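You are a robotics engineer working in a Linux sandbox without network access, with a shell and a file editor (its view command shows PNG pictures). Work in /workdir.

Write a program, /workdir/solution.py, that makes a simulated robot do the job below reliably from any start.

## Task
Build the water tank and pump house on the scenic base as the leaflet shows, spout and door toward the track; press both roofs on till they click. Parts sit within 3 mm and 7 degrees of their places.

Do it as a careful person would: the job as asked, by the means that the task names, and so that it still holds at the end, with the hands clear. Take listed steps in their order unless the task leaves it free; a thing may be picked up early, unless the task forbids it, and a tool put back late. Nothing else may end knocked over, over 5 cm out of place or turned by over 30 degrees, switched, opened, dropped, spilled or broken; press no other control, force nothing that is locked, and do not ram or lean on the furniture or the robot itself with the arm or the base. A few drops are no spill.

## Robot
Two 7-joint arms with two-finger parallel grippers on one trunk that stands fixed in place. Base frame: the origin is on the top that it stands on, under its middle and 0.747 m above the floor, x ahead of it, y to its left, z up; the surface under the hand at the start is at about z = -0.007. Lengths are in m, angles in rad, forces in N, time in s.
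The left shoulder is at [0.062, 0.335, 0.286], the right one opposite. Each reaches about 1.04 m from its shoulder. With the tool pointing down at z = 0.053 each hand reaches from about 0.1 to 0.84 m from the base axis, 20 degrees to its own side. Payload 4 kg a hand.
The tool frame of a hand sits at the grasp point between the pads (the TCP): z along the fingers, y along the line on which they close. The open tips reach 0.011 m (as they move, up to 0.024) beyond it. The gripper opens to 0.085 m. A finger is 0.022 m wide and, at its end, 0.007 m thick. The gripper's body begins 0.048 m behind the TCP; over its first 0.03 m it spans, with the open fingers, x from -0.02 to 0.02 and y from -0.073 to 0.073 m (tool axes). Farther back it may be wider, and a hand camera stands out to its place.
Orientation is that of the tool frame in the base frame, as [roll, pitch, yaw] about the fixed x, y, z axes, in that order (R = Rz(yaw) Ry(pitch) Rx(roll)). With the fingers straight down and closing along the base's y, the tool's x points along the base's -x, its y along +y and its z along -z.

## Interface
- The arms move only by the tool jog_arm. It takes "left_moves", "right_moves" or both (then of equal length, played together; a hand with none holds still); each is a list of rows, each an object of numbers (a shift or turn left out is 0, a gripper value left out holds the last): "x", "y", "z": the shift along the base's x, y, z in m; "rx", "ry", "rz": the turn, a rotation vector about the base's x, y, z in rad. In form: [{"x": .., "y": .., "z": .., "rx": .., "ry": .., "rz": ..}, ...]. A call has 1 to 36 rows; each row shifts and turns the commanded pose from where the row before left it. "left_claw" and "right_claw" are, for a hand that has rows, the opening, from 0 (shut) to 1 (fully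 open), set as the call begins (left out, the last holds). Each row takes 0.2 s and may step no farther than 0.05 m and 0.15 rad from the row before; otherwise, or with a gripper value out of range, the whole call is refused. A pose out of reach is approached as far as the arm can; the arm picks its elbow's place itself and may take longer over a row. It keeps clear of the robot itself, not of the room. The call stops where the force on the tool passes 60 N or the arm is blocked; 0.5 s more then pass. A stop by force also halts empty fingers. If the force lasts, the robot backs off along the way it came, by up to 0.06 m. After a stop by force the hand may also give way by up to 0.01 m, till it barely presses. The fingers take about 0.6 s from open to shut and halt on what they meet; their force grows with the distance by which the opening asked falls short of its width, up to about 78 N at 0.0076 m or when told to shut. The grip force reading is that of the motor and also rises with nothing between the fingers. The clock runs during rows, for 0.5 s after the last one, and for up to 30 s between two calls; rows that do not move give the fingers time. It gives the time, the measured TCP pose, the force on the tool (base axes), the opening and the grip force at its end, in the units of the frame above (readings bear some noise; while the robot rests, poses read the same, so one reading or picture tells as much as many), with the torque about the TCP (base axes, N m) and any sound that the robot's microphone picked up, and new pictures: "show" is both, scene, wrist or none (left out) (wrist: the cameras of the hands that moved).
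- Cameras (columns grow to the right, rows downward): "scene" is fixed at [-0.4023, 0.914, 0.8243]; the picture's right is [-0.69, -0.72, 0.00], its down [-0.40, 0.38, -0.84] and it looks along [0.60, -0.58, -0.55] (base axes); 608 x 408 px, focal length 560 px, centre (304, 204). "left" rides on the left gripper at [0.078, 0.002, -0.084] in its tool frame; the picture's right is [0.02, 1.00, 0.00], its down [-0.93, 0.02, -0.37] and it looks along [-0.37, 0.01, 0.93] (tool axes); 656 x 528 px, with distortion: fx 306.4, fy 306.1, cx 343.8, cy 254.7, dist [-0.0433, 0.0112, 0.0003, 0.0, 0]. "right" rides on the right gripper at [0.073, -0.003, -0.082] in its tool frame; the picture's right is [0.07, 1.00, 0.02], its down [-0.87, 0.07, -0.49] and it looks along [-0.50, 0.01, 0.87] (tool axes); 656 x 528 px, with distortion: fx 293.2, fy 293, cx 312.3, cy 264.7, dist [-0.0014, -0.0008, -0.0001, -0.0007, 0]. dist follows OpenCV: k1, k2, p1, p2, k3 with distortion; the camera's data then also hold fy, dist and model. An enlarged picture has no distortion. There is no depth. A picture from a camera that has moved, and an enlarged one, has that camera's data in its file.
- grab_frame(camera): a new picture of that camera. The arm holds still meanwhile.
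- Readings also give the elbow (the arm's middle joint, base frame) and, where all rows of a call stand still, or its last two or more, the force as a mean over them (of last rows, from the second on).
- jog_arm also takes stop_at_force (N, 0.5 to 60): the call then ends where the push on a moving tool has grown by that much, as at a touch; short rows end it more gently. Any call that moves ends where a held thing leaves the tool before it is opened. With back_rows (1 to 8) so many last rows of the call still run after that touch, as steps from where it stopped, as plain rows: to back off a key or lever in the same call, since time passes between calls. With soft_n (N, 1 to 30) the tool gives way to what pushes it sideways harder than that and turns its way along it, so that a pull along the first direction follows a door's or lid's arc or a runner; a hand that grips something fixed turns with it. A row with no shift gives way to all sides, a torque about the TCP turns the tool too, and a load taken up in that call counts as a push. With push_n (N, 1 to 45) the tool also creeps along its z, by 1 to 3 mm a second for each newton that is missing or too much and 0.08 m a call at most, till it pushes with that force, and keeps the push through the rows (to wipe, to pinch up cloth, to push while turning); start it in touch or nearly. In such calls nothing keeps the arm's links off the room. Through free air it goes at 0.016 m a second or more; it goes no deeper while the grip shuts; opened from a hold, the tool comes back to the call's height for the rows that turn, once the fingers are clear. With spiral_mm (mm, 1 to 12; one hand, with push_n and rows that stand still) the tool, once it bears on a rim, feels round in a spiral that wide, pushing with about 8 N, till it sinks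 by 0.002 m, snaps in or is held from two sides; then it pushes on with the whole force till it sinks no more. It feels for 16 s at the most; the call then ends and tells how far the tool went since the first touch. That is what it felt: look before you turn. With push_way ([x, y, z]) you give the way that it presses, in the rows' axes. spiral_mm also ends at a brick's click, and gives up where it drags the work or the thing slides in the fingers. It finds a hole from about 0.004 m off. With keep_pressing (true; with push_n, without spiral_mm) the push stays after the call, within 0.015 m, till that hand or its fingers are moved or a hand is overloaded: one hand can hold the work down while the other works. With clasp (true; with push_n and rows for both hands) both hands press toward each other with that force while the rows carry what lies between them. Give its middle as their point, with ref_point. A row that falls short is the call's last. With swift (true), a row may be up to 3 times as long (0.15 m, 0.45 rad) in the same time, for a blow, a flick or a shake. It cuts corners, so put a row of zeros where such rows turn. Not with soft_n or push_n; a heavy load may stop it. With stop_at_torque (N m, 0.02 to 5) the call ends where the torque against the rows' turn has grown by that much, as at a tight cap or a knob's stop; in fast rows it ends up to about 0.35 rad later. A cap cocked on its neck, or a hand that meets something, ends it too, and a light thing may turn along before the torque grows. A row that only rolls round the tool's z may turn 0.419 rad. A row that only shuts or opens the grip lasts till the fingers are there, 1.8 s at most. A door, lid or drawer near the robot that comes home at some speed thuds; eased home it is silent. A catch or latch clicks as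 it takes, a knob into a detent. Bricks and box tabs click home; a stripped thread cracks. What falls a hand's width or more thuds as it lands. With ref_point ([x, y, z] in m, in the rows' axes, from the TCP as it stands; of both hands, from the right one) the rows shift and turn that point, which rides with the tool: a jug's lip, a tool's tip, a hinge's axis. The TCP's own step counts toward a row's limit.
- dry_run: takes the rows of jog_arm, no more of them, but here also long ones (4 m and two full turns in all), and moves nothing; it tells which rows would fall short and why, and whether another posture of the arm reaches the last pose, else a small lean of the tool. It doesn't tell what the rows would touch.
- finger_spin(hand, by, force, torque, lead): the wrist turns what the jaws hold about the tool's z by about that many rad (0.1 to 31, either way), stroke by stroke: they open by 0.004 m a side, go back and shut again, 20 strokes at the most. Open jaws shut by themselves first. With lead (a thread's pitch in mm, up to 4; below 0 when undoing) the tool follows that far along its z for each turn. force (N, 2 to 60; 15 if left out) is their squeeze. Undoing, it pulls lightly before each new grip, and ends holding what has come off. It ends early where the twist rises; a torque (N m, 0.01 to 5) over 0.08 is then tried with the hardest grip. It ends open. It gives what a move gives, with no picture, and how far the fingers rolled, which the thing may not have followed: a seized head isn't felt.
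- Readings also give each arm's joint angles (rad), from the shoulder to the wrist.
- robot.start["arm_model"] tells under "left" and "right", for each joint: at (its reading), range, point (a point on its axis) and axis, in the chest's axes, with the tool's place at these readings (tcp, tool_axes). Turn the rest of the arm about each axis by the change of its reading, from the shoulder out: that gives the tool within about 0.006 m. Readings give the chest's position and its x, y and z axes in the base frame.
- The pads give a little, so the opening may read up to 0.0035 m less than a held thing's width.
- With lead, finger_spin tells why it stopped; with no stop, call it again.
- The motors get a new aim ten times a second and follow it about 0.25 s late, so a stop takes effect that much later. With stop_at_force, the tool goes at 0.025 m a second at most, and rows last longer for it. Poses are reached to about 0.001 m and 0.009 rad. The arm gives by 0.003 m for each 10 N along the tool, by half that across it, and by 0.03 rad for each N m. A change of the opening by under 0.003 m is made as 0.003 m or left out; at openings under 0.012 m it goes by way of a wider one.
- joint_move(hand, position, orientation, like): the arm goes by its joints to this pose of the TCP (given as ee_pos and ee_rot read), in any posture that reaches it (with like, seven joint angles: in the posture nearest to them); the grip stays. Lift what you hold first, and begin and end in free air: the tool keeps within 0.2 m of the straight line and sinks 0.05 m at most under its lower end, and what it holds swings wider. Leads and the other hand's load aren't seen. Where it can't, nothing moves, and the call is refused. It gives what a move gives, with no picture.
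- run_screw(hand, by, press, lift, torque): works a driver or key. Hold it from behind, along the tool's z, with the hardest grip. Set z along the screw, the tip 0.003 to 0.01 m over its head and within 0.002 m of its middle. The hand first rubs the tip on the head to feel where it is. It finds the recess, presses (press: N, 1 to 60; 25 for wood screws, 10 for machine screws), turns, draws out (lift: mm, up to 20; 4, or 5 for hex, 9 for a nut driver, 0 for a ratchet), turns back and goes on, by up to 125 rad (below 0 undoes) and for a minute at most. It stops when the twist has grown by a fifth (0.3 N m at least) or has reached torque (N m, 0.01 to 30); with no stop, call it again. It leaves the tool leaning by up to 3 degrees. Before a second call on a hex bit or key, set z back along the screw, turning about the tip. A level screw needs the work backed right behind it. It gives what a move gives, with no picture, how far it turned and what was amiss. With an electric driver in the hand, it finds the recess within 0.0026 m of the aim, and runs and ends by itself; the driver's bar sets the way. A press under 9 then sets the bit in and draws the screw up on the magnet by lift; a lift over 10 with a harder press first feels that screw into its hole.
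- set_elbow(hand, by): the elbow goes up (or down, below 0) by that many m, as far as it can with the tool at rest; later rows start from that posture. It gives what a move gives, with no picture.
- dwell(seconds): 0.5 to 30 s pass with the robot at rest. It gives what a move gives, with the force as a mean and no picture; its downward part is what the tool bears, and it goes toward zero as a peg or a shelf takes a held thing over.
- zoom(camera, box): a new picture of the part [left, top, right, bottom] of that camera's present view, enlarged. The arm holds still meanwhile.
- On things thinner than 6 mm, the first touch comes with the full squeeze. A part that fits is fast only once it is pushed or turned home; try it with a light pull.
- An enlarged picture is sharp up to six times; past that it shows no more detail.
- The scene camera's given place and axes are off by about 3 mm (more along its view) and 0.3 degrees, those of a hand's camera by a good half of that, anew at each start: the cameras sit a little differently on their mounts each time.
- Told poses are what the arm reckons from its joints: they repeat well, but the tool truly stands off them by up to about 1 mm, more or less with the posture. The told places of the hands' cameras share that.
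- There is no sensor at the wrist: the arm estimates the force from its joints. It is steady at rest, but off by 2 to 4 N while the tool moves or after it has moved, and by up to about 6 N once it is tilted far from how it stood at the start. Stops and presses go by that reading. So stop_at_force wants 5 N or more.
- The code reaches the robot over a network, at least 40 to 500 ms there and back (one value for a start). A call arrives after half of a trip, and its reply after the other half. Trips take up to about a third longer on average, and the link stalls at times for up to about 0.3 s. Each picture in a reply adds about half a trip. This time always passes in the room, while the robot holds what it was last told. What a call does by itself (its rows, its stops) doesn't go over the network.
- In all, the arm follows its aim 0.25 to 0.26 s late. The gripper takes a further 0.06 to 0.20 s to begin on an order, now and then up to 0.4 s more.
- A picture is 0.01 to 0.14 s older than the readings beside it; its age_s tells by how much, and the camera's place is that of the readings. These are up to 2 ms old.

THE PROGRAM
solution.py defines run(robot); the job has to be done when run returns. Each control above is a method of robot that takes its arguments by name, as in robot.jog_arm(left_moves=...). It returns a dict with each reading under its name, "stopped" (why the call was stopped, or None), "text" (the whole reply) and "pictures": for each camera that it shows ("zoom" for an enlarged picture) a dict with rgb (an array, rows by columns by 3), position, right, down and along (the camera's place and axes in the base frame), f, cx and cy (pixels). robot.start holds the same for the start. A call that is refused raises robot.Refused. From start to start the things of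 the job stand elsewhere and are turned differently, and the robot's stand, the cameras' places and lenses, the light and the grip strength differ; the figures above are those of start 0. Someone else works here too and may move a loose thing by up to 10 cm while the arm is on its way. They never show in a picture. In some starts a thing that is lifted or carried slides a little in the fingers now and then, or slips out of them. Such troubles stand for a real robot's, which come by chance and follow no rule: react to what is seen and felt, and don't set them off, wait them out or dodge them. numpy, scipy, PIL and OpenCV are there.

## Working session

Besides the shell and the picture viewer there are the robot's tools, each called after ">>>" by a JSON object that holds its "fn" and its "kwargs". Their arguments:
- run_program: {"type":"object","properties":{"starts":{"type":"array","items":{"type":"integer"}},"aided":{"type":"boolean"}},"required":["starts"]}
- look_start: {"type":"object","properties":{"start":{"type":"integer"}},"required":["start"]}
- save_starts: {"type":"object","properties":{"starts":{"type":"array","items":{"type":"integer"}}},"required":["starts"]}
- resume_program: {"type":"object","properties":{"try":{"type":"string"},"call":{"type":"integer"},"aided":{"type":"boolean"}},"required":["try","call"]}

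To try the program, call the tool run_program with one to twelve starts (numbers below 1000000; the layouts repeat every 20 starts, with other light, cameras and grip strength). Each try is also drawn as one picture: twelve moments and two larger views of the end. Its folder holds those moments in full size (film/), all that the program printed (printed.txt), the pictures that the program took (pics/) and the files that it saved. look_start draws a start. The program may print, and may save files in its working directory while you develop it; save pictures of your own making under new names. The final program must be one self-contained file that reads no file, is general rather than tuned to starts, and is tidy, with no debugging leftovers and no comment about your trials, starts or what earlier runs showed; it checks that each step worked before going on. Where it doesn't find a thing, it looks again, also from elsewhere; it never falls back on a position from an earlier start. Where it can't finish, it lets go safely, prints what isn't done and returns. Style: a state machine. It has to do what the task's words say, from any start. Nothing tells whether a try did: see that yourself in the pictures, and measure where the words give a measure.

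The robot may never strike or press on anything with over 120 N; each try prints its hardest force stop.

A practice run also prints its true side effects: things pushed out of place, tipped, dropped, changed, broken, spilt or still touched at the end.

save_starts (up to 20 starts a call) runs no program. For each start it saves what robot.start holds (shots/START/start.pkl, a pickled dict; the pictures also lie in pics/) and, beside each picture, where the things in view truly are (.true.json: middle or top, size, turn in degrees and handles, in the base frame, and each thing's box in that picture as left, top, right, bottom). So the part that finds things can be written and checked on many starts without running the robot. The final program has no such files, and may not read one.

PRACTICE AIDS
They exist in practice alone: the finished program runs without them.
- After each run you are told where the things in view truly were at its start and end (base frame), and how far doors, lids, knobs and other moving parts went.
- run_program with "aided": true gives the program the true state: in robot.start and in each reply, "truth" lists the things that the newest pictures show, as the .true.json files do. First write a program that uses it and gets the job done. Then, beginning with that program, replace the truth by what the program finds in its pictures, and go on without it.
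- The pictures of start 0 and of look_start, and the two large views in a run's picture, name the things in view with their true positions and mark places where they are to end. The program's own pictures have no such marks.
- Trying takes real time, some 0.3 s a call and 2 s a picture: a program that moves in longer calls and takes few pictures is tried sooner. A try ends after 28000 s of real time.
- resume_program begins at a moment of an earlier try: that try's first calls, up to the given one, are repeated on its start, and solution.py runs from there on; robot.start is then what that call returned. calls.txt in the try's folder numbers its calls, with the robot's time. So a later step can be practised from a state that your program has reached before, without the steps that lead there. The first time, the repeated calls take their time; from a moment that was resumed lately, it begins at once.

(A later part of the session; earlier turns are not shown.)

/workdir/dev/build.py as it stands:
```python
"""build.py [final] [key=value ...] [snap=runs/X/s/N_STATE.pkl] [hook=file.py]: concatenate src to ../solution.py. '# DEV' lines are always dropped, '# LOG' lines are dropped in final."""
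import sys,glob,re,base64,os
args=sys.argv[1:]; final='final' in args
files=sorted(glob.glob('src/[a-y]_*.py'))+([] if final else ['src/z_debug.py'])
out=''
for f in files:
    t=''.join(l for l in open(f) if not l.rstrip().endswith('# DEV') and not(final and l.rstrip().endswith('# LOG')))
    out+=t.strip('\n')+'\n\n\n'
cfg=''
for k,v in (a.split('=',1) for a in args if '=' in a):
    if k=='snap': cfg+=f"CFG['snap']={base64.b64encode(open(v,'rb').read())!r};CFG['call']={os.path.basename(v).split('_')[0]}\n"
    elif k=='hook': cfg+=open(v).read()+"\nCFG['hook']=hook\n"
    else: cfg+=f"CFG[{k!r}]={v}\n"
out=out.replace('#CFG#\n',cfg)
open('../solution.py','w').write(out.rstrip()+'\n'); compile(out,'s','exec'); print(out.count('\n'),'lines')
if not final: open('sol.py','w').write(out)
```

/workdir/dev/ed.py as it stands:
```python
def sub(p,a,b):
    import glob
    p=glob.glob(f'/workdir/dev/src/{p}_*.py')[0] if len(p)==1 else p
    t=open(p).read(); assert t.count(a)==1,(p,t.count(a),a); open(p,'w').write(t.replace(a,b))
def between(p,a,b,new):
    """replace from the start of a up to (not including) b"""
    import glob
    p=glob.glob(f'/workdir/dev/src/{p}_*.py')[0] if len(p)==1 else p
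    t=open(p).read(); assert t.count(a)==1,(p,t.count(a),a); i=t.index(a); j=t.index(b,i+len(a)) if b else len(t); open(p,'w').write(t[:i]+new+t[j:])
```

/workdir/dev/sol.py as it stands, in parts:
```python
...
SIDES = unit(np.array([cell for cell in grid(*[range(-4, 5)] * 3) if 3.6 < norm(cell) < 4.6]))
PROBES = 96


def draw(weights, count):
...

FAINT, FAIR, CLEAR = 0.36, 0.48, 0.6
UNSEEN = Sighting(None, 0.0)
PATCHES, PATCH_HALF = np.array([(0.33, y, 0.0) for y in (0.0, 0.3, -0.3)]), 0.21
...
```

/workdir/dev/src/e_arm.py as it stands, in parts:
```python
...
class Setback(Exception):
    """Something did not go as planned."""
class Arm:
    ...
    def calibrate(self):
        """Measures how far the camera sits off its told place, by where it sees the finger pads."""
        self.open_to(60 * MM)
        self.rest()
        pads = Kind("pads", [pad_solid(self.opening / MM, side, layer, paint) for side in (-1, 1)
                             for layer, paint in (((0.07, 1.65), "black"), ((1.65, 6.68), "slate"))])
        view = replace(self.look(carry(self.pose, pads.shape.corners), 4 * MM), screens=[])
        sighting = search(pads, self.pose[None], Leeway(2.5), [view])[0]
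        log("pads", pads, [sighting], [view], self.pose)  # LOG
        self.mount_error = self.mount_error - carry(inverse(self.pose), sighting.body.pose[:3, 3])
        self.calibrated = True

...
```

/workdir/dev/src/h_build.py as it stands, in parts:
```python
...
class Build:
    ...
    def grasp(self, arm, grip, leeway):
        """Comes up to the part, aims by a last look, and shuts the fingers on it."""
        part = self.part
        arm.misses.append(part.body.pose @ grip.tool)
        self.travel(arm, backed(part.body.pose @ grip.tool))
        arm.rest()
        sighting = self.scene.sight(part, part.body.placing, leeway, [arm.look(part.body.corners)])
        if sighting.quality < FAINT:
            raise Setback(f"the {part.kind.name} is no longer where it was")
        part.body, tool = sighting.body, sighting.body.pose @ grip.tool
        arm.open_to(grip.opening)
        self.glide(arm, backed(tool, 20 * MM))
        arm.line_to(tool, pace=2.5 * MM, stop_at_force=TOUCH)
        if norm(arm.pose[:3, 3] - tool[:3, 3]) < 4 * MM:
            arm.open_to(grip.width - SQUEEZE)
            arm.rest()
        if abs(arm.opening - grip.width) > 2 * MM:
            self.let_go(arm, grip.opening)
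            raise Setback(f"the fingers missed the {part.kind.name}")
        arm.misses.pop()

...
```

```bash
cd /workdir; cat > /tmp/e.py <<'E'
from ed import *
sub('f','FAINT, FAIR, CLEAR = 0.36, 0.48, 0.6\n','')
sub('d','PROBES = 96\n','PROBES = 96\nFAINT, FAIR, CLEAR = 0.36, 0.48, 0.6  # qualities of a sighting\n')
sub('e','''        self.mount_error = self.mount_error - carry''','''        if sighting.quality < FAINT:
            raise Setback(f"the {self.name} camera does not show the finger pads")
        self.mount_error = self.mount_error - carry''')
E
cd dev; ./py /tmp/e.py; python build.py limit=6000; cat src/z_debug.py | grep -n "mount_error"; ./py mock.py 9 3; grep -n -B6 -A3 "262" /tmp/mock/log9.txt | cut -c1-150 | head -30
```

```text
2242 lines
38:                arms=[(a.mount_error, a.mount, {k: v for k, v in a.reply.items() if k not in ('pictures', 'truth')}) for a in b.arms])
49:    for a, e in zip(b.arms, z['arms']): a.mount_error = e[0]
9 38s 16 2x jog to no posture [262.3 324.4  56.1]; 1x viewpoint: there is no clear way; OK ['r c7.7 w4+12 z24 o2 t15', 'r c7.7 w4+12 z24 o2 t15']
3 20s 16 OK []
91-  # l c1.5 w52+12 z38 o2 t15
92-TAKE call 129 t=0 real=5 timber frame
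93-    130 joi l   -> [266.5 335.3  99.6] F[0. 0. 0.] w85.0 g0   
94-  m23 sight timber frame g1 p56+1 q=0.80 moved [0. 0. 0.] [0. 0. 0.] 
95-    133 jog l  left_claw=0.73 -> [266.5 335.3  99.6] F[0. 0. 0.] w62.1 g0   
96-    134 jog l [ -2.3  -6.  -24.1] stop_at_force=12.00 -> [264.2 329.3  75.4] F[0. 0. 0.] w62.1 g0   
97:    135 jog l [ -1.9  -4.8 -19.3] stop_at_force=8.00 -> [262.3 324.4  56.1] F[0. 0. 0.] w62.1 g0   
98:    136 jog l  left_claw=0.53 -> [262.3 324.4  56.1] F[0. 0. 0.] w50.1 g0   
99:    138 jog l [ 0.  0. 40.] stop_at_force=12.00 -> [262.3 324.4  96.1] F[0. 0. 0.] w50.1 g0   
100-CARRY call 138 t=0 real=5 timber frame
101:    139 jog l [ 0.  0. 30.] stop_at_force=12.00 -> [262.3 324.4 126.1] F[0. 0. 0.] w50.1 g0   
102-    140 joi l   -> [343.2  85.8 140. ] F[0. 0. 0.] w50.1 g0   
103-    141 joi r   -> [479.9 -42.5 242. ] F[0. 0. 0.] w85.0 g0   
104-  m24 sight scenic base g1 p58+1 q=0.80 moved [0. 0. 0.] [0. 0. 0.] 
--
235-    255 jog l [ 0.  0. 30.] stop_at_force=12.00 -> [328.1 291.2 117.8] F[0. 0. 0.] w50.1 g0   
236-    256 joi l   -> [342.6  68.3 139.6] F[0. 0. 0.] w50.1 g0   
237-    257 joi r   -> [314.8 -77.2 217.9] F[0. 0. 0.] w85.0 g0   
238-  m58 sight scenic base g1 p90+1 q=0.80 moved [0. 0. 0.] [0. 0. 0.] 
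239-  m59 sight water tank g1 p89+2 q=0.80 moved [0. 0. 0.] [0. 0. 0.] 
240-ALIGN call 261 t=0 real=9 water tank
241:    262 jog l [  0.   0. -16.] stop_at_force=12.00 -> [342.6  68.3 123.6] F[0. 0. 0.] w50.1 g0   
242-  m60 register tank platform g1 p91+1 q=0.80 moved [0. 0. 0.] [0. 0. 0.] 
243-  m61 register tank platform g1 p92+1 q=0.80 moved [0. 0. 0.] [0. 0. 0.] 
244-  m62 sight water tank g1 p91+2 q=0.80 moved [0. 0. 0.] [0. 0. 0.] 
--
321-    326 jog l [  0.   0. -25.] stop_at_force=12.00 -> [259.8 231.  126.4] F[0. 0. 0.] w24.5 g0   
322-    327 jog l [  0.   0. -20.] stop_at_force=8.00 -> [259.8 231.  106.4] F[0. 0. 0.] w24.5 g0   
323-    328 jog l  left_claw=0.09 -> [259.8 231.  106.4] F[0. 0. 0.] w12.5 g0   
324-    330 jog l [ 0.  0. 40.] stop_at_force=12.00 -> [259.8 231.  146.4] F[0. 0. 0.] w12.5 g0   
```

>>> {"fn": "run_program", "kwargs": {"starts": [200,211,900105,900336,900357,900147,900378,900231], "aided": true}}

```text
start 200: the program ran to its end; ended at 1557 s after 874 calls; force stops 0; side effects: none; picture: runs/020_start200/film.png
truly, at the start (base frame, m): scenic base middle [0.367, 0.012, 0.019], turned -85.0 degrees; red pipe casing middle [0.2, 0.379, 0.016], turned -131.0 degrees; timber frame middle [0.272, 0.374, 0.022], turned 96.0 degrees; timber frame middle [0.269, 0.34, 0.022], turned 95.0 degrees; tank platform middle [0.32, 0.415, 0.004], turned 17.0 degrees; water tank middle [0.342, 0.306, 0.02], turned 113.0 degrees; white model ladder middle [0.277, 0.233, 0.045], turned -85.0 degrees; door wall middle [0.285, -0.224, 0.015], turned -115.0 degrees; two-window wall middle [0.326, -0.211, 0.015], turned 23.0 degrees; end wall middle [0.306, -0.316, 0.015], turned 48.0 degrees; end wall middle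 [0.319, -0.34, 0.015], turned 5.0 degrees; brick chimney middle [0.408, -0.327, 0.009], turned -1.0 degrees; round green roof middle [0.379, 0.232, 0.012], turned 11.0 degrees; grey gabled roof middle [0.413, -0.234, 0.01], turned -172.0 degrees; water stop leaflet middle [0.594, -0.038, 0.125], turned -84.0 degrees; pump house parts board middle [0.346, -0.263, 0.003], turned -85.0 degrees
truly, at the end (base frame, m): scenic base middle [0.367, 0.012, 0.019], turned -85.0 degrees; red pipe casing middle [0.375, 0.07, 0.035], turned -175.0 degrees; timber frame middle [0.377, 0.05, 0.035], turned 95.0 degrees; timber frame middle [0.374, 0.089, 0.035], turned 95.0 degrees; tank platform middle [0.376, 0.067, 0.06], turned -85.0 degrees; water tank middle [0.369, 0.066, 0.085], turned -85.0 degrees; white model ladder middle [0.378, 0.035, 0.058], turned -86.0 degrees; door wall middle [0.374, -0.054, 0.028], turned -86.0 degrees; end wall middle [0.389, -0.031, 0.028], turned 5.0 degrees; end wall middle [0.393, -0.076, 0.028], turned 5.0 degrees; brick chimney middle [0.391, -0.053, 0.07], turned 5.0 degrees; round green roof middle [0.377, 0.067, 0.115], turned -10.0 degrees; grey gabled roof middle [0.391, -0.053, 0.052], turned -85.0 degrees; pump house parts board middle [0.346, -0.263, 0.003], turned -85.0 degrees; water tank parts board middle [0.313, 0.309, 0.0], turned -85.0 degrees; water stop leaflet middle [0.594, -0.038, 0.125], turned -84.0 degrees
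carry: stopped (left hand): the held thing left the tool; the commanded pose is now the measured one
carry: stopped (left hand): the held thing left the tool; the commanded pose is now the measured one
carry: stopped (right hand): the held thing left the tool; the commanded pose is now the measured one
take: stopped in row 2 (right hand): the held thing left the tool; the commanded pose is now the measured one
take: stopped in row 2 (right hand): the held thing left the tool; the commanded pose is now the measured one
take: the chimney is no longer where it was
inspect: the chimney is not where it seemed to be
The water tank and the pump house are built.
real 2249 s, cpu 345 s, 288 pictures, 357 MB

start 211: the program ran to its end; ended at 1273 s after 581 calls; force stops 0; side effects: none; picture: runs/020_start211/film.png
truly, at the start (base frame, m): scenic base middle [0.315, -0.033, 0.027], turned -85.0 degrees; red pipe casing middle [0.212, 0.271, 0.031], turned -87.0 degrees; timber frame middle [0.181, 0.368, 0.031], turned 104.0 degrees; timber frame middle [0.206, 0.299, 0.031], turned -85.0 degrees; tank platform middle [0.33, 0.358, 0.01], turned -44.0 degrees; water tank middle [0.324, 0.17, 0.029], turned -68.0 degrees; white model ladder middle [0.218, 0.176, 0.056], turned -85.0 degrees; door wall middle [0.239, -0.307, 0.022], turned 165.0 degrees; two-window wall middle [0.206, -0.314, 0.022], turned 136.0 degrees; end wall middle [0.243, -0.389, 0.022], turned 98.0 degrees; end wall middle [0.281, -0.44, 0.022], turned -40.0 degrees; brick chimney middle [0.347, -0.404, 0.015], turned -17.0 degrees; round green roof middle [0.306, 0.278, 0.019], turned 37.0 degrees; grey gabled roof middle [0.329, -0.296, 0.017], turned -109.0 degrees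; water stop leaflet middle [0.521, -0.073, 0.13], turned -84.0 degrees; water tank parts board middle [0.258, 0.263, 0.005], turned -85.0 degrees
truly, at the end (base frame, m): scenic base middle [0.315, -0.033, 0.027], turned -85.0 degrees; red pipe casing middle [0.324, 0.034, 0.045], turned -174.0 degrees; timber frame middle [0.326, 0.01, 0.046], turned 95.0 degrees; timber frame middle [0.322, 0.057, 0.046], turned -85.0 degrees; tank platform middle [0.324, 0.033, 0.074], turned -85.0 degrees; water tank middle [0.315, 0.032, 0.102], turned -85.0 degrees; white model ladder middle [0.328, -0.006, 0.071], turned -85.0 degrees; door wall middle [0.324, -0.109, 0.037], turned 95.0 degrees; end wall middle [0.341, -0.081, 0.037], turned -175.0 degrees; end wall middle [0.345, -0.134, 0.037], turned 5.0 degrees; brick chimney middle [0.343, -0.107, 0.085], turned 6.0 degrees; round green roof middle [0.324, 0.033, 0.137], turned 22.0 degrees; grey gabled roof middle [0.343, -0.107, 0.065], turned -84.0 degrees; pump house parts board middle [0.279, -0.353, 0.009], turned -80.0 degrees; water tank parts board middle [0.258, 0.263, 0.005], turned -85.0 degrees; water stop leaflet middle [0.521, -0.073, 0.13], turned -84.0 degrees
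viewpoint: there is no clear way
The water tank and the pump house are built.
real 1950 s, cpu 319 s, 174 pictures, 340 MB

start 900105: the program ran to its end; ended at 772 s after 381 calls; force stops 0; side effects: none; picture: runs/020_start900105/film.png
truly, at the start (base frame, m): scenic base middle [0.31, 0.02, 0.019], turned -96.0 degrees; red pipe casing middle [0.245, 0.298, 0.023], turned -73.0 degrees; timber frame middle [0.292, 0.397, 0.023], turned 97.0 degrees; timber frame middle [0.28, 0.364, 0.023], turned 85.0 degrees; tank platform middle [0.403, 0.402, 0.003], turned -150.0 degrees; water tank middle [0.345, 0.336, 0.021], turned -84.0 degrees; white model ladder middle [0.271, 0.246, 0.048], turned -95.0 degrees; door wall middle [0.207, -0.208, 0.015], turned 78.0 degrees; two-window wall middle [0.269, -0.226, 0.015], turned 83.0 degrees; end wall middle [0.216, -0.293, 0.015], turned 168.0 degrees; end wall middle [0.206, -0.341, 0.015], turned 48.0 degrees; brick chimney middle [0.244, -0.169, 0.008], turned 13.0 degrees; round green roof middle [0.367, 0.252, 0.012], turned 170.0 degrees; grey gabled roof middle [0.342, -0.276, 0.01], turned 95.0 degrees; water stop leaflet middle [0.512, -0.061, 0.123], turned -96.0 degrees; water tank parts board middle [0.323, 0.322, -0.002], turned -95.0 degrees
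truly, at the end (base frame, m): scenic base middle [0.31, 0.02, 0.019], turned -96.0 degrees; red pipe casing middle [0.331, 0.081, 0.037], turned -6.0 degrees; timber frame middle [0.328, 0.059, 0.037], turned -96.0 degrees; timber frame middle [0.333, 0.103, 0.037], turned -96.0 degrees; tank platform middle [0.331, 0.081, 0.065], turned 85.0 degrees; water tank middle [0.322, 0.082, 0.091], turned -94.0 degrees; white model ladder middle [0.327, 0.042, 0.062], turned -95.0 degrees; door wall middle [0.207, -0.208, 0.015], turned 78.0 degrees; two-window wall middle [0.269, -0.226, 0.015], turned 83.0 degrees; end wall middle [0.216, -0.293, 0.015], turned 168.0 degrees; end wall middle [0.206, -0.341, 0.015], turned 48.0 degrees; brick chimney middle [0.244, -0.169, 0.008], turned 13.0 degrees; round green roof middle [0.331, 0.081, 0.125], turned 138.0 degrees; grey gabled roof middle [0.342, -0.276, 0.01], turned 95.0 degrees; water tank parts board middle [0.323, 0.322, -0.002], turned -95.0 degrees; pump house parts board middle [0.259, -0.269, 0.002], turned -102.0 degrees
insert: the ladder caught on the way in
carry: there is no clear way
carry: there is no clear way
carry: there is no clear way
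carry: there is no clear way
set_down: there is no clear way
carry: there is no clear way
carry: there is no clear way
carry: there is no clear way
carry: there is no clear way
set_down: there is no clear way
Not done: ladder, door wall, two-window wall, end wall, end wall, gabled roof, chimney
real 1324 s, cpu 195 s, 114 pictures, 315 MB

start 900336: the program ran to its end; ended at 1276 s after 604 calls; force stops 0; side effects: none; picture: runs/020_start900336/film.png
truly, at the start (base frame, m): scenic base middle [0.329, -0.028, 0.019], turned -93.0 degrees; red pipe casing middle [0.209, 0.275, 0.016], turned 116.0 degrees; timber frame middle [0.292, 0.287, 0.022], turned 97.0 degrees; tank platform middle [0.366, 0.346, 0.004], turned 112.0 degrees; water tank middle [0.367, 0.269, 0.02], turned -106.0 degrees; white model ladder middle [0.27, 0.203, 0.045], turned -93.0 degrees; door wall middle [0.262, -0.247, 0.015], turned 44.0 degrees; two-window wall middle [0.214, -0.258, 0.015], turned -27.0 degrees; end wall middle [0.233, -0.304, 0.015], turned -110.0 degrees; end wall middle [0.246, -0.367, 0.015], turned -126.0 degrees; brick chimney middle [0.238, -0.221, 0.009], turned 89.0 degrees; round green roof middle [0.386, 0.197, 0.012], turned 24.0 degrees; grey gabled roof middle [0.326, -0.275, 0.01], turned 162.0 degrees; water stop leaflet middle [0.535, -0.125, 0.125], turned -89.0 degrees; water tank parts board middle [0.315, 0.273, 0.0], turned -93.0 degrees; pump house parts board middle [0.273, -0.3, 0.003], turned -87.0 degrees
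truly, at the end (base frame, m): scenic base middle [0.33, -0.027, 0.019], turned -93.0 degrees; red pipe casing middle [0.346, 0.03, 0.035], turned -93.0 degrees; timber frame middle [0.345, 0.009, 0.035], turned -93.0 degrees; timber frame middle [0.347, 0.05, 0.035], turned 87.0 degrees; tank platform middle [0.347, 0.029, 0.06], turned 87.0 degrees; water tank middle [0.339, 0.029, 0.085], turned -92.0 degrees; white model ladder middle [0.344, -0.006, 0.058], turned -93.0 degrees; end wall middle [0.344, -0.118, 0.028], turned -3.0 degrees; brick chimney middle [0.345, -0.095, 0.07], turned -2.0 degrees; round green roof middle [0.347, 0.029, 0.115], turned -5.0 degrees; grey gabled roof middle [0.345, -0.095, 0.052], turned -93.0 degrees; pump house parts board middle [0.273, -0.3, 0.003], turned -87.0 degrees; water tank parts board middle [0.315, 0.273, 0.0], turned -93.0 degrees; water stop leaflet middle [0.535, -0.125, 0.125], turned -89.0 degrees
viewpoint: there is no clear way
The water tank and the pump house are built.
real 1904 s, cpu 278 s, 186 pictures, 319 MB

start 900357: the program ran to its end; ended at 1589 s after 714 calls; force stops 0; side effects: none; picture: runs/020_start900357/film.png
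truly, at the start (base frame, m): scenic base middle [0.348, -0.043, 0.018], turned -101.0 degrees; red pipe casing middle [0.276, 0.291, 0.016], turned -65.0 degrees; timber frame middle [0.351, 0.346, 0.022], turned 79.0 degrees; timber frame middle [0.335, 0.317, 0.022], turned 78.0 degrees; tank platform middle [0.447, 0.374, 0.002], turned -58.0 degrees; water tank middle [0.402, 0.241, 0.02], turned -142.0 degrees; white model ladder middle [0.321, 0.194, 0.045], turned -101.0 degrees; door wall middle [0.215, -0.277, 0.014], turned -140.0 degrees; two-window wall middle [0.244, -0.282, 0.014], turned 21.0 degrees; end wall middle [0.228, -0.343, 0.014], turned -127.0 degrees; end wall middle [0.21, -0.399, 0.014], turned -89.0 degrees; brick chimney middle [0.22, -0.313, 0.009], turned 68.0 degrees; round green roof middle [0.445, 0.135, 0.01], turned 167.0 degrees; grey gabled roof middle [0.274, -0.411, 0.01], turned -28.0 degrees; water stop leaflet middle [0.563, -0.108, 0.125], turned -100.0 degrees; water tank parts board middle [0.376, 0.257, -0.001], turned -101.0 degrees
truly, at the end (base frame, m): scenic base middle [0.348, -0.043, 0.018], turned -101.0 degrees; red pipe casing middle [0.372, 0.012, 0.035], turned -12.0 degrees; timber frame middle [0.369, -0.009, 0.035], turned -101.0 degrees; timber frame middle [0.376, 0.031, 0.035], turned -101.0 degrees; tank platform middle [0.373, 0.01, 0.06], turned -101.0 degrees; water tank middle [0.365, 0.011, 0.085], turned -101.0 degrees; white model ladder middle [0.366, -0.024, 0.058], turned -101.0 degrees; door wall middle [0.336, -0.11, 0.028], turned 79.0 degrees; end wall middle [0.358, -0.091, 0.028], turned 169.0 degrees; end wall middle [0.349, -0.136, 0.028], turned -11.0 degrees; brick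 chimney middle [0.354, -0.113, 0.07], turned -12.0 degrees; round green roof middle [0.373, 0.01, 0.116], turned 136.0 degrees; grey gabled roof middle [0.353, -0.113, 0.052], turned 79.0 degrees; pump house parts board middle [0.251, -0.328, 0.002], turned -95.0 degrees; water tank parts board middle [0.377, 0.257, -0.001], turned -101.0 degrees; water stop leaflet middle [0.563, -0.108, 0.125], turned -100.0 degrees
take: the round roof is no longer where it was
inspect: the round roof is not where it seemed to be
The water tank and the pump house are built.
real 2168 s, cpu 333 s, 216 pictures, 349 MB

start 900147: the program ran to its end; ended at 1509 s after 640 calls; force stops 0; side effects: none; picture: runs/020_start900147/film.png
truly, at the start (base frame, m): scenic base middle [0.375, 0.004, 0.023], turned -103.0 degrees; red pipe casing middle [0.364, 0.293, 0.027], turned -95.0 degrees; timber frame middle [0.389, 0.4, 0.027], turned 77.0 degrees; timber frame middle [0.36, 0.334, 0.027], turned 67.0 degrees; tank platform middle [0.458, 0.383, 0.007], turned 83.0 degrees; water tank middle [0.456, 0.298, 0.025], turned 51.0 degrees; white model ladder middle [0.351, 0.236, 0.052], turned -103.0 degrees; door wall middle [0.271, -0.193, 0.019], turned 77.0 degrees; two-window wall middle [0.316, -0.206, 0.019], turned 83.0 degrees; end wall middle [0.248, -0.28, 0.019], turned 161.0 degrees; end wall middle [0.224, -0.333, 0.019], turned 168.0 degrees; brick chimney middle [0.33, -0.277, 0.013], turned 19.0 degrees; round green roof middle [0.458, 0.171, 0.016], turned 164.0 degrees; grey gabled roof middle [0.401, -0.187, 0.014], turned 37.0 degrees; water tank parts board middle [0.413, 0.303, 0.002], turned -103.0 degrees; water stop leaflet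 middle [0.598, 0.049, 0.127], turned -100.0 degrees
truly, at the end (base frame, m): scenic base middle [0.375, 0.004, 0.023], turned -103.0 degrees; red pipe casing middle [0.403, 0.062, 0.041], turned -13.0 degrees; timber frame middle [0.398, 0.04, 0.042], turned -103.0 degrees; timber frame middle [0.408, 0.084, 0.042], turned -103.0 degrees; tank platform middle [0.403, 0.062, 0.069], turned -103.0 degrees; water tank middle [0.394, 0.064, 0.096], turned -102.0 degrees; white model ladder middle [0.395, 0.024, 0.066], turned 77.0 degrees; door wall middle [0.36, -0.068, 0.033], turned 77.0 degrees; end wall middle [0.373, -0.096, 0.033], turned 167.0 degrees; brick chimney middle [0.379, -0.072, 0.08], turned -13.0 degrees; round green roof middle [0.403, 0.062, 0.13], turned 118.0 degrees; grey gabled roof middle [0.378, -0.072, 0.06], turned 77.0 degrees; water tank parts board middle [0.413, 0.303, 0.002], turned -103.0 degrees; pump house parts board middle [0.293, -0.261, 0.006], turned -109.0 degrees
take: the fingers missed the chimney
inspect: the chimney is not where it seemed to be
The water tank and the pump house are built.
real 2038 s, cpu 271 s, 202 pictures, 335 MB

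start 900378: the program ran to its end; ended at 1140 s after 569 calls; force stops 0; side effects: none; picture: runs/020_start900378/film.png
truly, at the start (base frame, m): scenic base middle [0.362, 0.032, 0.019], turned -83.0 degrees; red pipe casing middle [0.236, 0.32, 0.023], turned -76.0 degrees; timber frame middle [0.237, 0.408, 0.023], turned 97.0 degrees; timber frame middle [0.243, 0.358, 0.023], turned 97.0 degrees; tank platform middle [0.347, 0.421, 0.003], turned -79.0 degrees; water tank middle [0.367, 0.233, 0.021], turned -36.0 degrees; white model ladder middle [0.259, 0.24, 0.048], turned -83.0 degrees; door wall middle [0.322, -0.221, 0.015], turned -23.0 degrees; two-window wall middle [0.383, -0.207, 0.015], turned 80.0 degrees; end wall middle [0.342, -0.311, 0.015], turned 174.0 degrees; end wall middle [0.329, -0.349, 0.015], turned 118.0 degrees; brick chimney middle [0.414, -0.345, 0.008], turned 70.0 degrees; round green roof middle [0.333, 0.321, 0.012], turned -47.0 degrees; grey gabled roof middle [0.434, -0.18, 0.01], turned -84.0 degrees; water tank parts board middle [0.294, 0.325, -0.002], turned -83.0 degrees; water stop leaflet middle [0.58, 0.156, 0.123], turned -81.0 degrees
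truly, at the end (base frame, m): scenic base middle [0.362, 0.031, 0.019], turned -83.0 degrees; red pipe casing middle [0.368, 0.096, 0.037], turned -83.0 degrees; timber frame middle [0.371, 0.073, 0.037], turned -83.0 degrees; timber frame middle [0.365, 0.118, 0.037], turned 98.0 degrees; tank platform middle [0.368, 0.095, 0.065], turned 98.0 degrees; water tank middle [0.359, 0.094, 0.092], turned -82.0 degrees; white model ladder middle [0.373, 0.057, 0.062], turned -82.0 degrees; two-window wall middle [0.411, -0.036, 0.029], turned 97.0 degrees; end wall middle [0.389, -0.015, 0.029], turned -173.0 degrees; end wall middle [0.395, -0.064, 0.029], turned -173.0 degrees; brick chimney middle [0.391, -0.039, 0.076], turned 98.0 degrees; round green roof middle [0.368, 0.095, 0.126], turned -88.0 degrees; grey gabled roof middle [0.392, -0.039, 0.056], turned -83.0 degrees; pump house parts board middle [0.38, -0.264, 0.002], turned -84.0 degrees; water tank parts board middle [0.293, 0.325, -0.002], turned -83.0 degrees; water stop leaflet middle [0.58, 0.156, 0.123], turned -81.0 degrees
The water tank and the pump house are built.
real 1725 s, cpu 240 s, 174 pictures, 315 MB

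start 900231: the program ran to its end; ended at 1258 s after 635 calls; force stops 0; side effects: none; picture: runs/020_start900231/film.png
truly, at the start (base frame, m): scenic base middle [0.315, -0.033, 0.027], turned -85.0 degrees; red pipe casing middle [0.212, 0.271, 0.031], turned -87.0 degrees; timber frame middle [0.181, 0.368, 0.031], turned 104.0 degrees; timber frame middle [0.206, 0.299, 0.031], turned -85.0 degrees; tank platform middle [0.33, 0.358, 0.01], turned -44.0 degrees; water tank middle [0.324, 0.171, 0.029], turned -68.0 degrees; white model ladder middle [0.218, 0.176, 0.056], turned -85.0 degrees; door wall middle [0.239, -0.306, 0.022], turned 165.0 degrees; two-window wall middle [0.206, -0.314, 0.022], turned 136.0 degrees; end wall middle [0.243, -0.389, 0.022], turned 98.0 degrees; end wall middle [0.281, -0.44, 0.022], turned -40.0 degrees; brick chimney middle [0.347, -0.404, 0.015], turned -17.0 degrees; round green roof middle [0.306, 0.278, 0.019], turned 37.0 degrees; grey gabled roof middle [0.329, -0.296, 0.017], turned -109.0 degrees; water stop leaflet middle [0.521, -0.073, 0.13], turned -84.0 degrees; water tank parts board middle [0.258, 0.263, 0.005], turned -85.0 degrees
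truly, at the end (base frame, m): scenic base middle [0.315, -0.034, 0.027], turned -85.0 degrees; red pipe casing middle [0.324, 0.034, 0.045], turned -175.0 degrees; timber frame middle [0.326, 0.01, 0.046], turned 95.0 degrees; timber frame middle [0.322, 0.056, 0.046], turned -85.0 degrees; tank platform middle [0.324, 0.032, 0.074], turned -85.0 degrees; water tank middle [0.314, 0.031, 0.102], turned -85.0 degrees; white model ladder middle [0.328, -0.007, 0.071], turned -85.0 degrees; door wall middle [0.324, -0.11, 0.037], turned 95.0 degrees; end wall middle [0.345, -0.133, 0.037], turned 5.0 degrees; brick chimney middle [0.343, -0.107, 0.085], turned 5.0 degrees; round green roof middle [0.324, 0.032, 0.137], turned 9.0 degrees; grey gabled roof middle [0.343, -0.108, 0.065], turned -85.0 degrees; pump house parts board middle [0.279, -0.353, 0.009], turned -80.0 degrees; water tank parts board middle [0.258, 0.263, 0.005], turned -85.0 degrees; water stop leaflet middle [0.521, -0.073, 0.13], turned -84.0 degrees
take: the water tank is no longer where it was
inspect: the water tank is not where it seemed to be
The water tank and the pump house are built.
real 1988 s, cpu 341 s, 199 pictures, 341 MB
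```

```bash
cd /workdir; n=$(grep -n "INSPECT.*ladder" runs/020_start900105/log.txt | head -1 | cut -d: -f1); tail -n +$n runs/020_start900105/log.txt | cut -c1-200 | head -75
```

```text
INSPECT call 319 t=617 real=1152 ladder
    320 joi r   -> [ 360.1 -360.1  280.4] F[ 0.4 -1.2 -0.4] w85.1 g0   
    321 jog l  left_claw=1.00 -> [331.6  80.  195.9] F[ 0.3  0.9 -1. ] w85.1 g0   
    322 joi l   -> [277.2 296.7 186.4] F[ 1.4 -0.7 -1.4] w85.1 g0   
    325 joi l   -> [292.2 240.8 192.9] F[ 0.6 -2.1 -2.5] w85.1 g0   
  m119 sight ladder g36 p107+2 q=0.72 0.68 0.68  err [-0.5  0.6 -1.1] yaw -0.7 tilt 0/0
PLAN call 328 t=633 real=1166 ladder
  # l c1.2 w13+12 z85 o5 t0
TAKE call 328 t=633 real=1166 ladder
    329 joi l   -> [270.2 241.7 152.9] F[ 1.3 -0.5  2.5] w85.1 g0   
  m120 sight ladder g1 p110+1 q=0.63 0.60 0.60 0.59 moved [ 0.4 -0.1  0.6] [ 0.1 -0.   1.4] err [-0.1  0.5 -0.6] yaw 0.7 tilt 0/0
    332 jog l  left_claw=0.30 -> [270.2 241.7 152.8] F[ 1.2 -0.5  2.4] w25.3 g0   
    333 jog l [  0.2  -0.5 -24.7] stop_at_force=12.00 -> [270.2 241.3 128.4] F[ 0.5 -1.4 -0.3] w25.3 g0   
    334 jog l [  0.2  -0.1 -20.3] stop_at_force=8.00 -> [269.6 241.1 106.9] F[ 0.5 -2.7  1. ] w25.3 g0   
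    335 jog l  left_claw=0.10 -> [269.5 241.2 106.9] F[ 0.5 -2.7  1.1] w13.2 g22   
    337 jog l [ 0.  0. 40.] stop_at_force=12.00 -> [270.5 240.7 147.1] F[ 0.8 -3.8  0. ] w13.2 g22   
CARRY call 337 t=653 real=1181 ladder
    338 jog l [ 0.  0. 90.] stop_at_force=12.00 -> [270.2 240.8 237.8] F[ 0.4 -0.9  1.7] w13.2 g22   
    339 joi l   -> [326.3  39.3 270.2] F[-0.2 -1.6  0.1] w13.2 g22   
    340 joi r   -> [ 200.3 -116.2  205.6] F[ 1.  -2.8 -1. ] w85.1 g0   
  m121 sight scenic base g1 p112+1 q=0.74 0.74 0.74 moved [ 1.  -1.6 -0.3] [ 0.  0. -0.] err [ 1.   0.4 -1.9] yaw -0.1 tilt 0/0
  m122 sight ladder g1 p111+2 q=0.62 0.62 0.60 0.60 moved [0.2 1.9 2.8] [-1.1  0.  -0.7] err [0.1 1.6 1.4] yaw -0.5 tilt 1/0
ALIGN call 344 t=673 real=1207 ladder
    345 jog l [ 0.6 -4.9 -0.1] stop_at_force=12.00 -> [327.   34.  270.5] F[ 1.  -2.  -0.2] w13.2 g22   
    346 jog l [   0.     0.9 -141.8] stop_at_force=12.00 -> [327.   36.1 129.1] F[-0.4  0.2  1.9] w13.2 g22   
  m123 register tank footings g1 p113+1 q=0.64 moved [-0.8 -0.5  1.1] [-0.  0. -0.] 
  m124 register tank footings g1 p114+1 q=0.56 moved [0.1 0.1 0.5] [ 0.  0. -0.] 
  m125 sight ladder g1 p113+2 q=0.74 0.73 0.65 moved [-0.4 -1.8  1.9] [ 0.7  0.1 -0.2] err [0.2 0.3 3.6] yaw -0.2 tilt 1/1
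  # miss 1.8
    350 jog l [-0.3  0.8 -1.5] stop_at_force=12.00 -> [326.   37.1 127.2] F[ 0.  -1.3  1.7] w13.2 g22   
INSERT call 350 t=688 real=1224 ladder
    351 jog l [  0.6  -0.2 -11.4] stop_at_force=8.00 -> [326.9  36.5 121. ] F[ 1.  -3.4  2.3] w13.2 g22  in row 9 (left hand): the force on the tool changed by as much as was asked; the commanded pose
  # short 4.3
    352 jog l  push_n=8.00 spiral_mm=2.00 -> [326.4  38.  119.7] F[-1.3 -3.6  7.8] w13.2 g22   {'the left tool went since the first touch': [-0.0007, 0.0018, -0.0012]}
  # spiral 2.9
RECOVER call 352 t=708 real=1256 ladder
    354 jog l [ 0.  0. 50.]  -> [326.   40.1 166.2] F[-0.4 -1.1  0.5] w13.2 g22   
CHOOSE call 354 t=712 real=1260 ladder
CARRY call 354 t=712 real=1260 ladder
    355 joi r   -> [ 359.8 -359.7  279.8] F[ 0.9 -1.4  0.6] w85.1 g0   
RECOVER call 355 t=725 real=1273 ladder
    357 jog l [ 0.   0.  34.3]  -> [325.6  40.3 199.9] F[ 0.5 -3.3  1.7] w13.2 g22   
CHOOSE call 357 t=728 real=1276 ladder
CARRY call 357 t=728 real=1276 ladder
RECOVER call 357 t=728 real=1277 ladder
    359 jog l [0.  0.  0.2]  -> [325.6  40.3 199.8] F[ 0.5 -3.2  1.6] w13.2 g22   
CHOOSE call 359 t=730 real=1279 ladder
CARRY call 359 t=730 real=1279 ladder
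RECOVER call 359 t=730 real=1279 ladder
    361 jog l [0.  0.  0.2]  -> [325.6  40.3 199.8] F[ 0.5 -3.2  1.6] w13.2 g22   
CHOOSE call 361 t=732 real=1281 ladder
CARRY call 361 t=732 real=1281 ladder
RECOVER call 361 t=732 real=1281 ladder
    363 jog l [0.  0.  0.2]  -> [325.6  40.3 200.9] F[-0.9 -3.6  0.5] w13.2 g22   
SET_DOWN call 363 t=734 real=1284 ladder
RECOVER call 363 t=734 real=1284 ladder
    365 jog l   -> [325.5  40.3 200.8] F[-1.  -3.6  0.5] w13.2 g21   
CHOOSE call 365 t=737 real=1286 ladder
CARRY call 365 t=737 real=1286 ladder
RECOVER call 365 t=737 real=1286 ladder
    367 jog l   -> [325.5  40.3 200.8] F[-0.9 -3.6  0.5] w13.2 g22   
CHOOSE call 367 t=739 real=1289 ladder
CARRY call 367 t=739 real=1289 ladder
RECOVER call 367 t=739 real=1289 ladder
    369 jog l   -> [325.5  40.3 200.8] F[-0.9 -3.7  0.5] w13.2 g22   
CHOOSE call 369 t=741 real=1291 ladder
CARRY call 369 t=741 real=1291 ladder
RECOVER call 369 t=741 real=1291 ladder
    371 jog l   -> [325.5  40.3 200.8] F[-1.  -3.5  0.6] w13.2 g22   
CHOOSE call 371 t=743 real=1293 ladder
CARRY call 371 t=743 real=1293 ladder
RECOVER call 371 t=743 real=1293 ladder
    373 jog l   -> [325.5  40.3 200.8] F[-0.9 -3.5  0.5] w13.2 g22   
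SET_DOWN call 373 t=745 real=1296 ladder
RECOVER call 373 t=745 real=1296 ladder
```

View /workdir/runs/020_start900105/film.png

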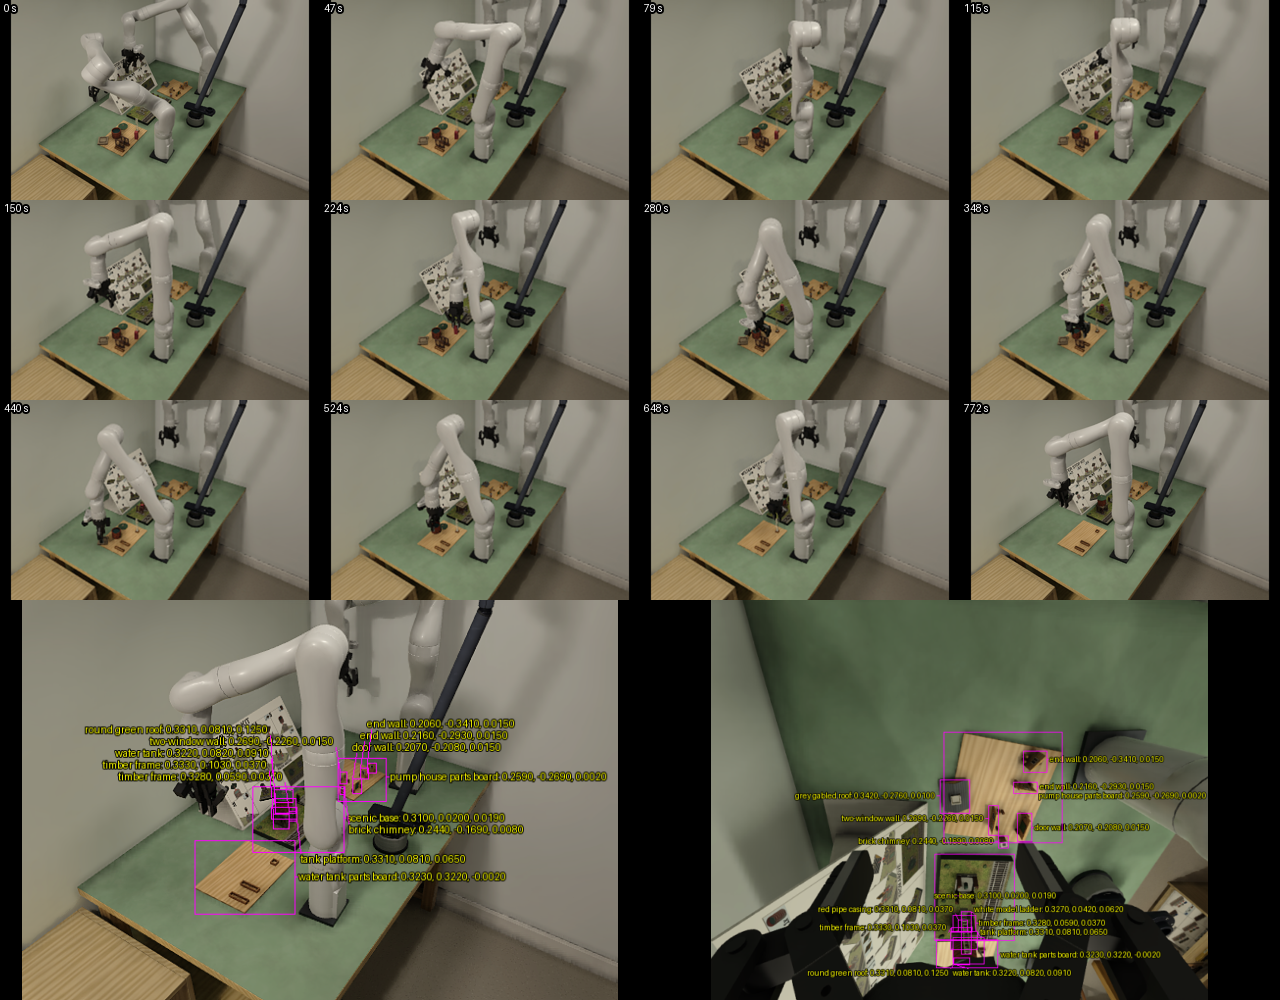

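```bash
cd /workdir; grep -h "^SUM ladder" runs/0{14,15,16,17,20}*/log.txt | sed 's/SUM ladder | //; s/ | check.*//' | cut -c1-90; grep -h -i "spiral\|first touch" runs/0{14,15,16,17,20}*/texts.txt | sed 's/[-0-9.]\+/N/g' | cut -c1-260 | sort | uniq -c | sort -rn | head
```

```text
l c1.3 w13+12 z84 o5 t0 | miss 0.7 | short -0.2
l c1.1 w13+12 z85 o5 t0 | miss 1.6 | short -0.1
l c1.2 w13+12 z85 o5 t0 | miss 2.3 | short 0.2
l c1.2 w13+12 z84 o5 t0 | miss 3.8 | miss 0.9 | short 0.4
l c1.1 w13+12 z85 o5 t0 | miss 1.3 | short 0.5
l c1.2 w13+12 z84 o5 t0 | miss 0.8 | short 0.3
l c1.2 w13+12 z85 o5 t0 | miss 0.8 | short -0.1
l c2.2 w13+12 z87 o5 t0 | miss 3.2 | miss 0.8 | short -0.1
l c1.2 w13+12 z85 o5 t0 | miss 2.6 | miss 0.5 | short 0.1
l c1.3 w13+12 z85 o5 t0 | miss 2.5 | miss 1.2 | short 0.2
l c1.2 w13+12 z84 o5 t0 | miss 0.7 | short 0.4
l c1.1 w13+12 z85 o5 t0 | miss 3.0 | miss 0.6 | short 0.4
l c1.1 w13+12 z85 o5 t0 | miss 1.8 | short -0.0
l c1.2 w13+12 z85 o5 t0 | miss 5.2 | miss 0.9 | short 0.2
l c1.1 w13+12 z85 o5 t0 | miss 3.6 | miss 1.1 | short 5.2 | spiral 0.1
l c1.2 w13+12 z85 o5 t0 | miss 2.4 | short 0.8
l c1.1 w13+12 z85 o5 t0 | miss 0.5 | short -0.1
l c1.2 w13+12 z85 o5 t0 | miss 3.9 | miss 0.9 | short 0.7
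l c1.1 w13+12 z85 o5 t0 | miss 3.8 | miss 0.6 | short -0.1
l c2.4 w13+12 z84 o3 t15 | miss 0.4 | short 0.3
l c1.1 w13+12 z85 o5 t0 | miss 1.3 | short 0.6
l c1.2 w13+12 z85 o5 t0 | miss 1.0 | short 0.1
l c1.2 w13+12 z85 o5 t0 | miss 2.1 | short -0.3
l c1.2 w13+12 z85 o5 t0 | miss 1.6 | short 0.5
l c1.2 w13+12 z84 o5 t0 | miss 1.2 | short 0.1
l c1.0 w13+12 z85 o5 t0 | miss 1.1 | short -0.1
l c1.2 w13+12 z85 o5 t0 | miss 1.1 | short 0.2
l c1.1 w13+12 z85 o5 t0 | miss 0.4 | short 0.3
l c1.3 w13+12 z84 o5 t0 | miss 4.2 | miss 0.7 | short -0.0
l c1.2 w13+12 z84 o5 t0 | miss 0.8 | short 0.2
l c1.1 w13+12 z85 o5 t0 | miss 1.6 | short 0.6
     19 the right tool went since the first touch: [N, N, N]
     13 the left tool went since the first touch: [N, N, N]
```

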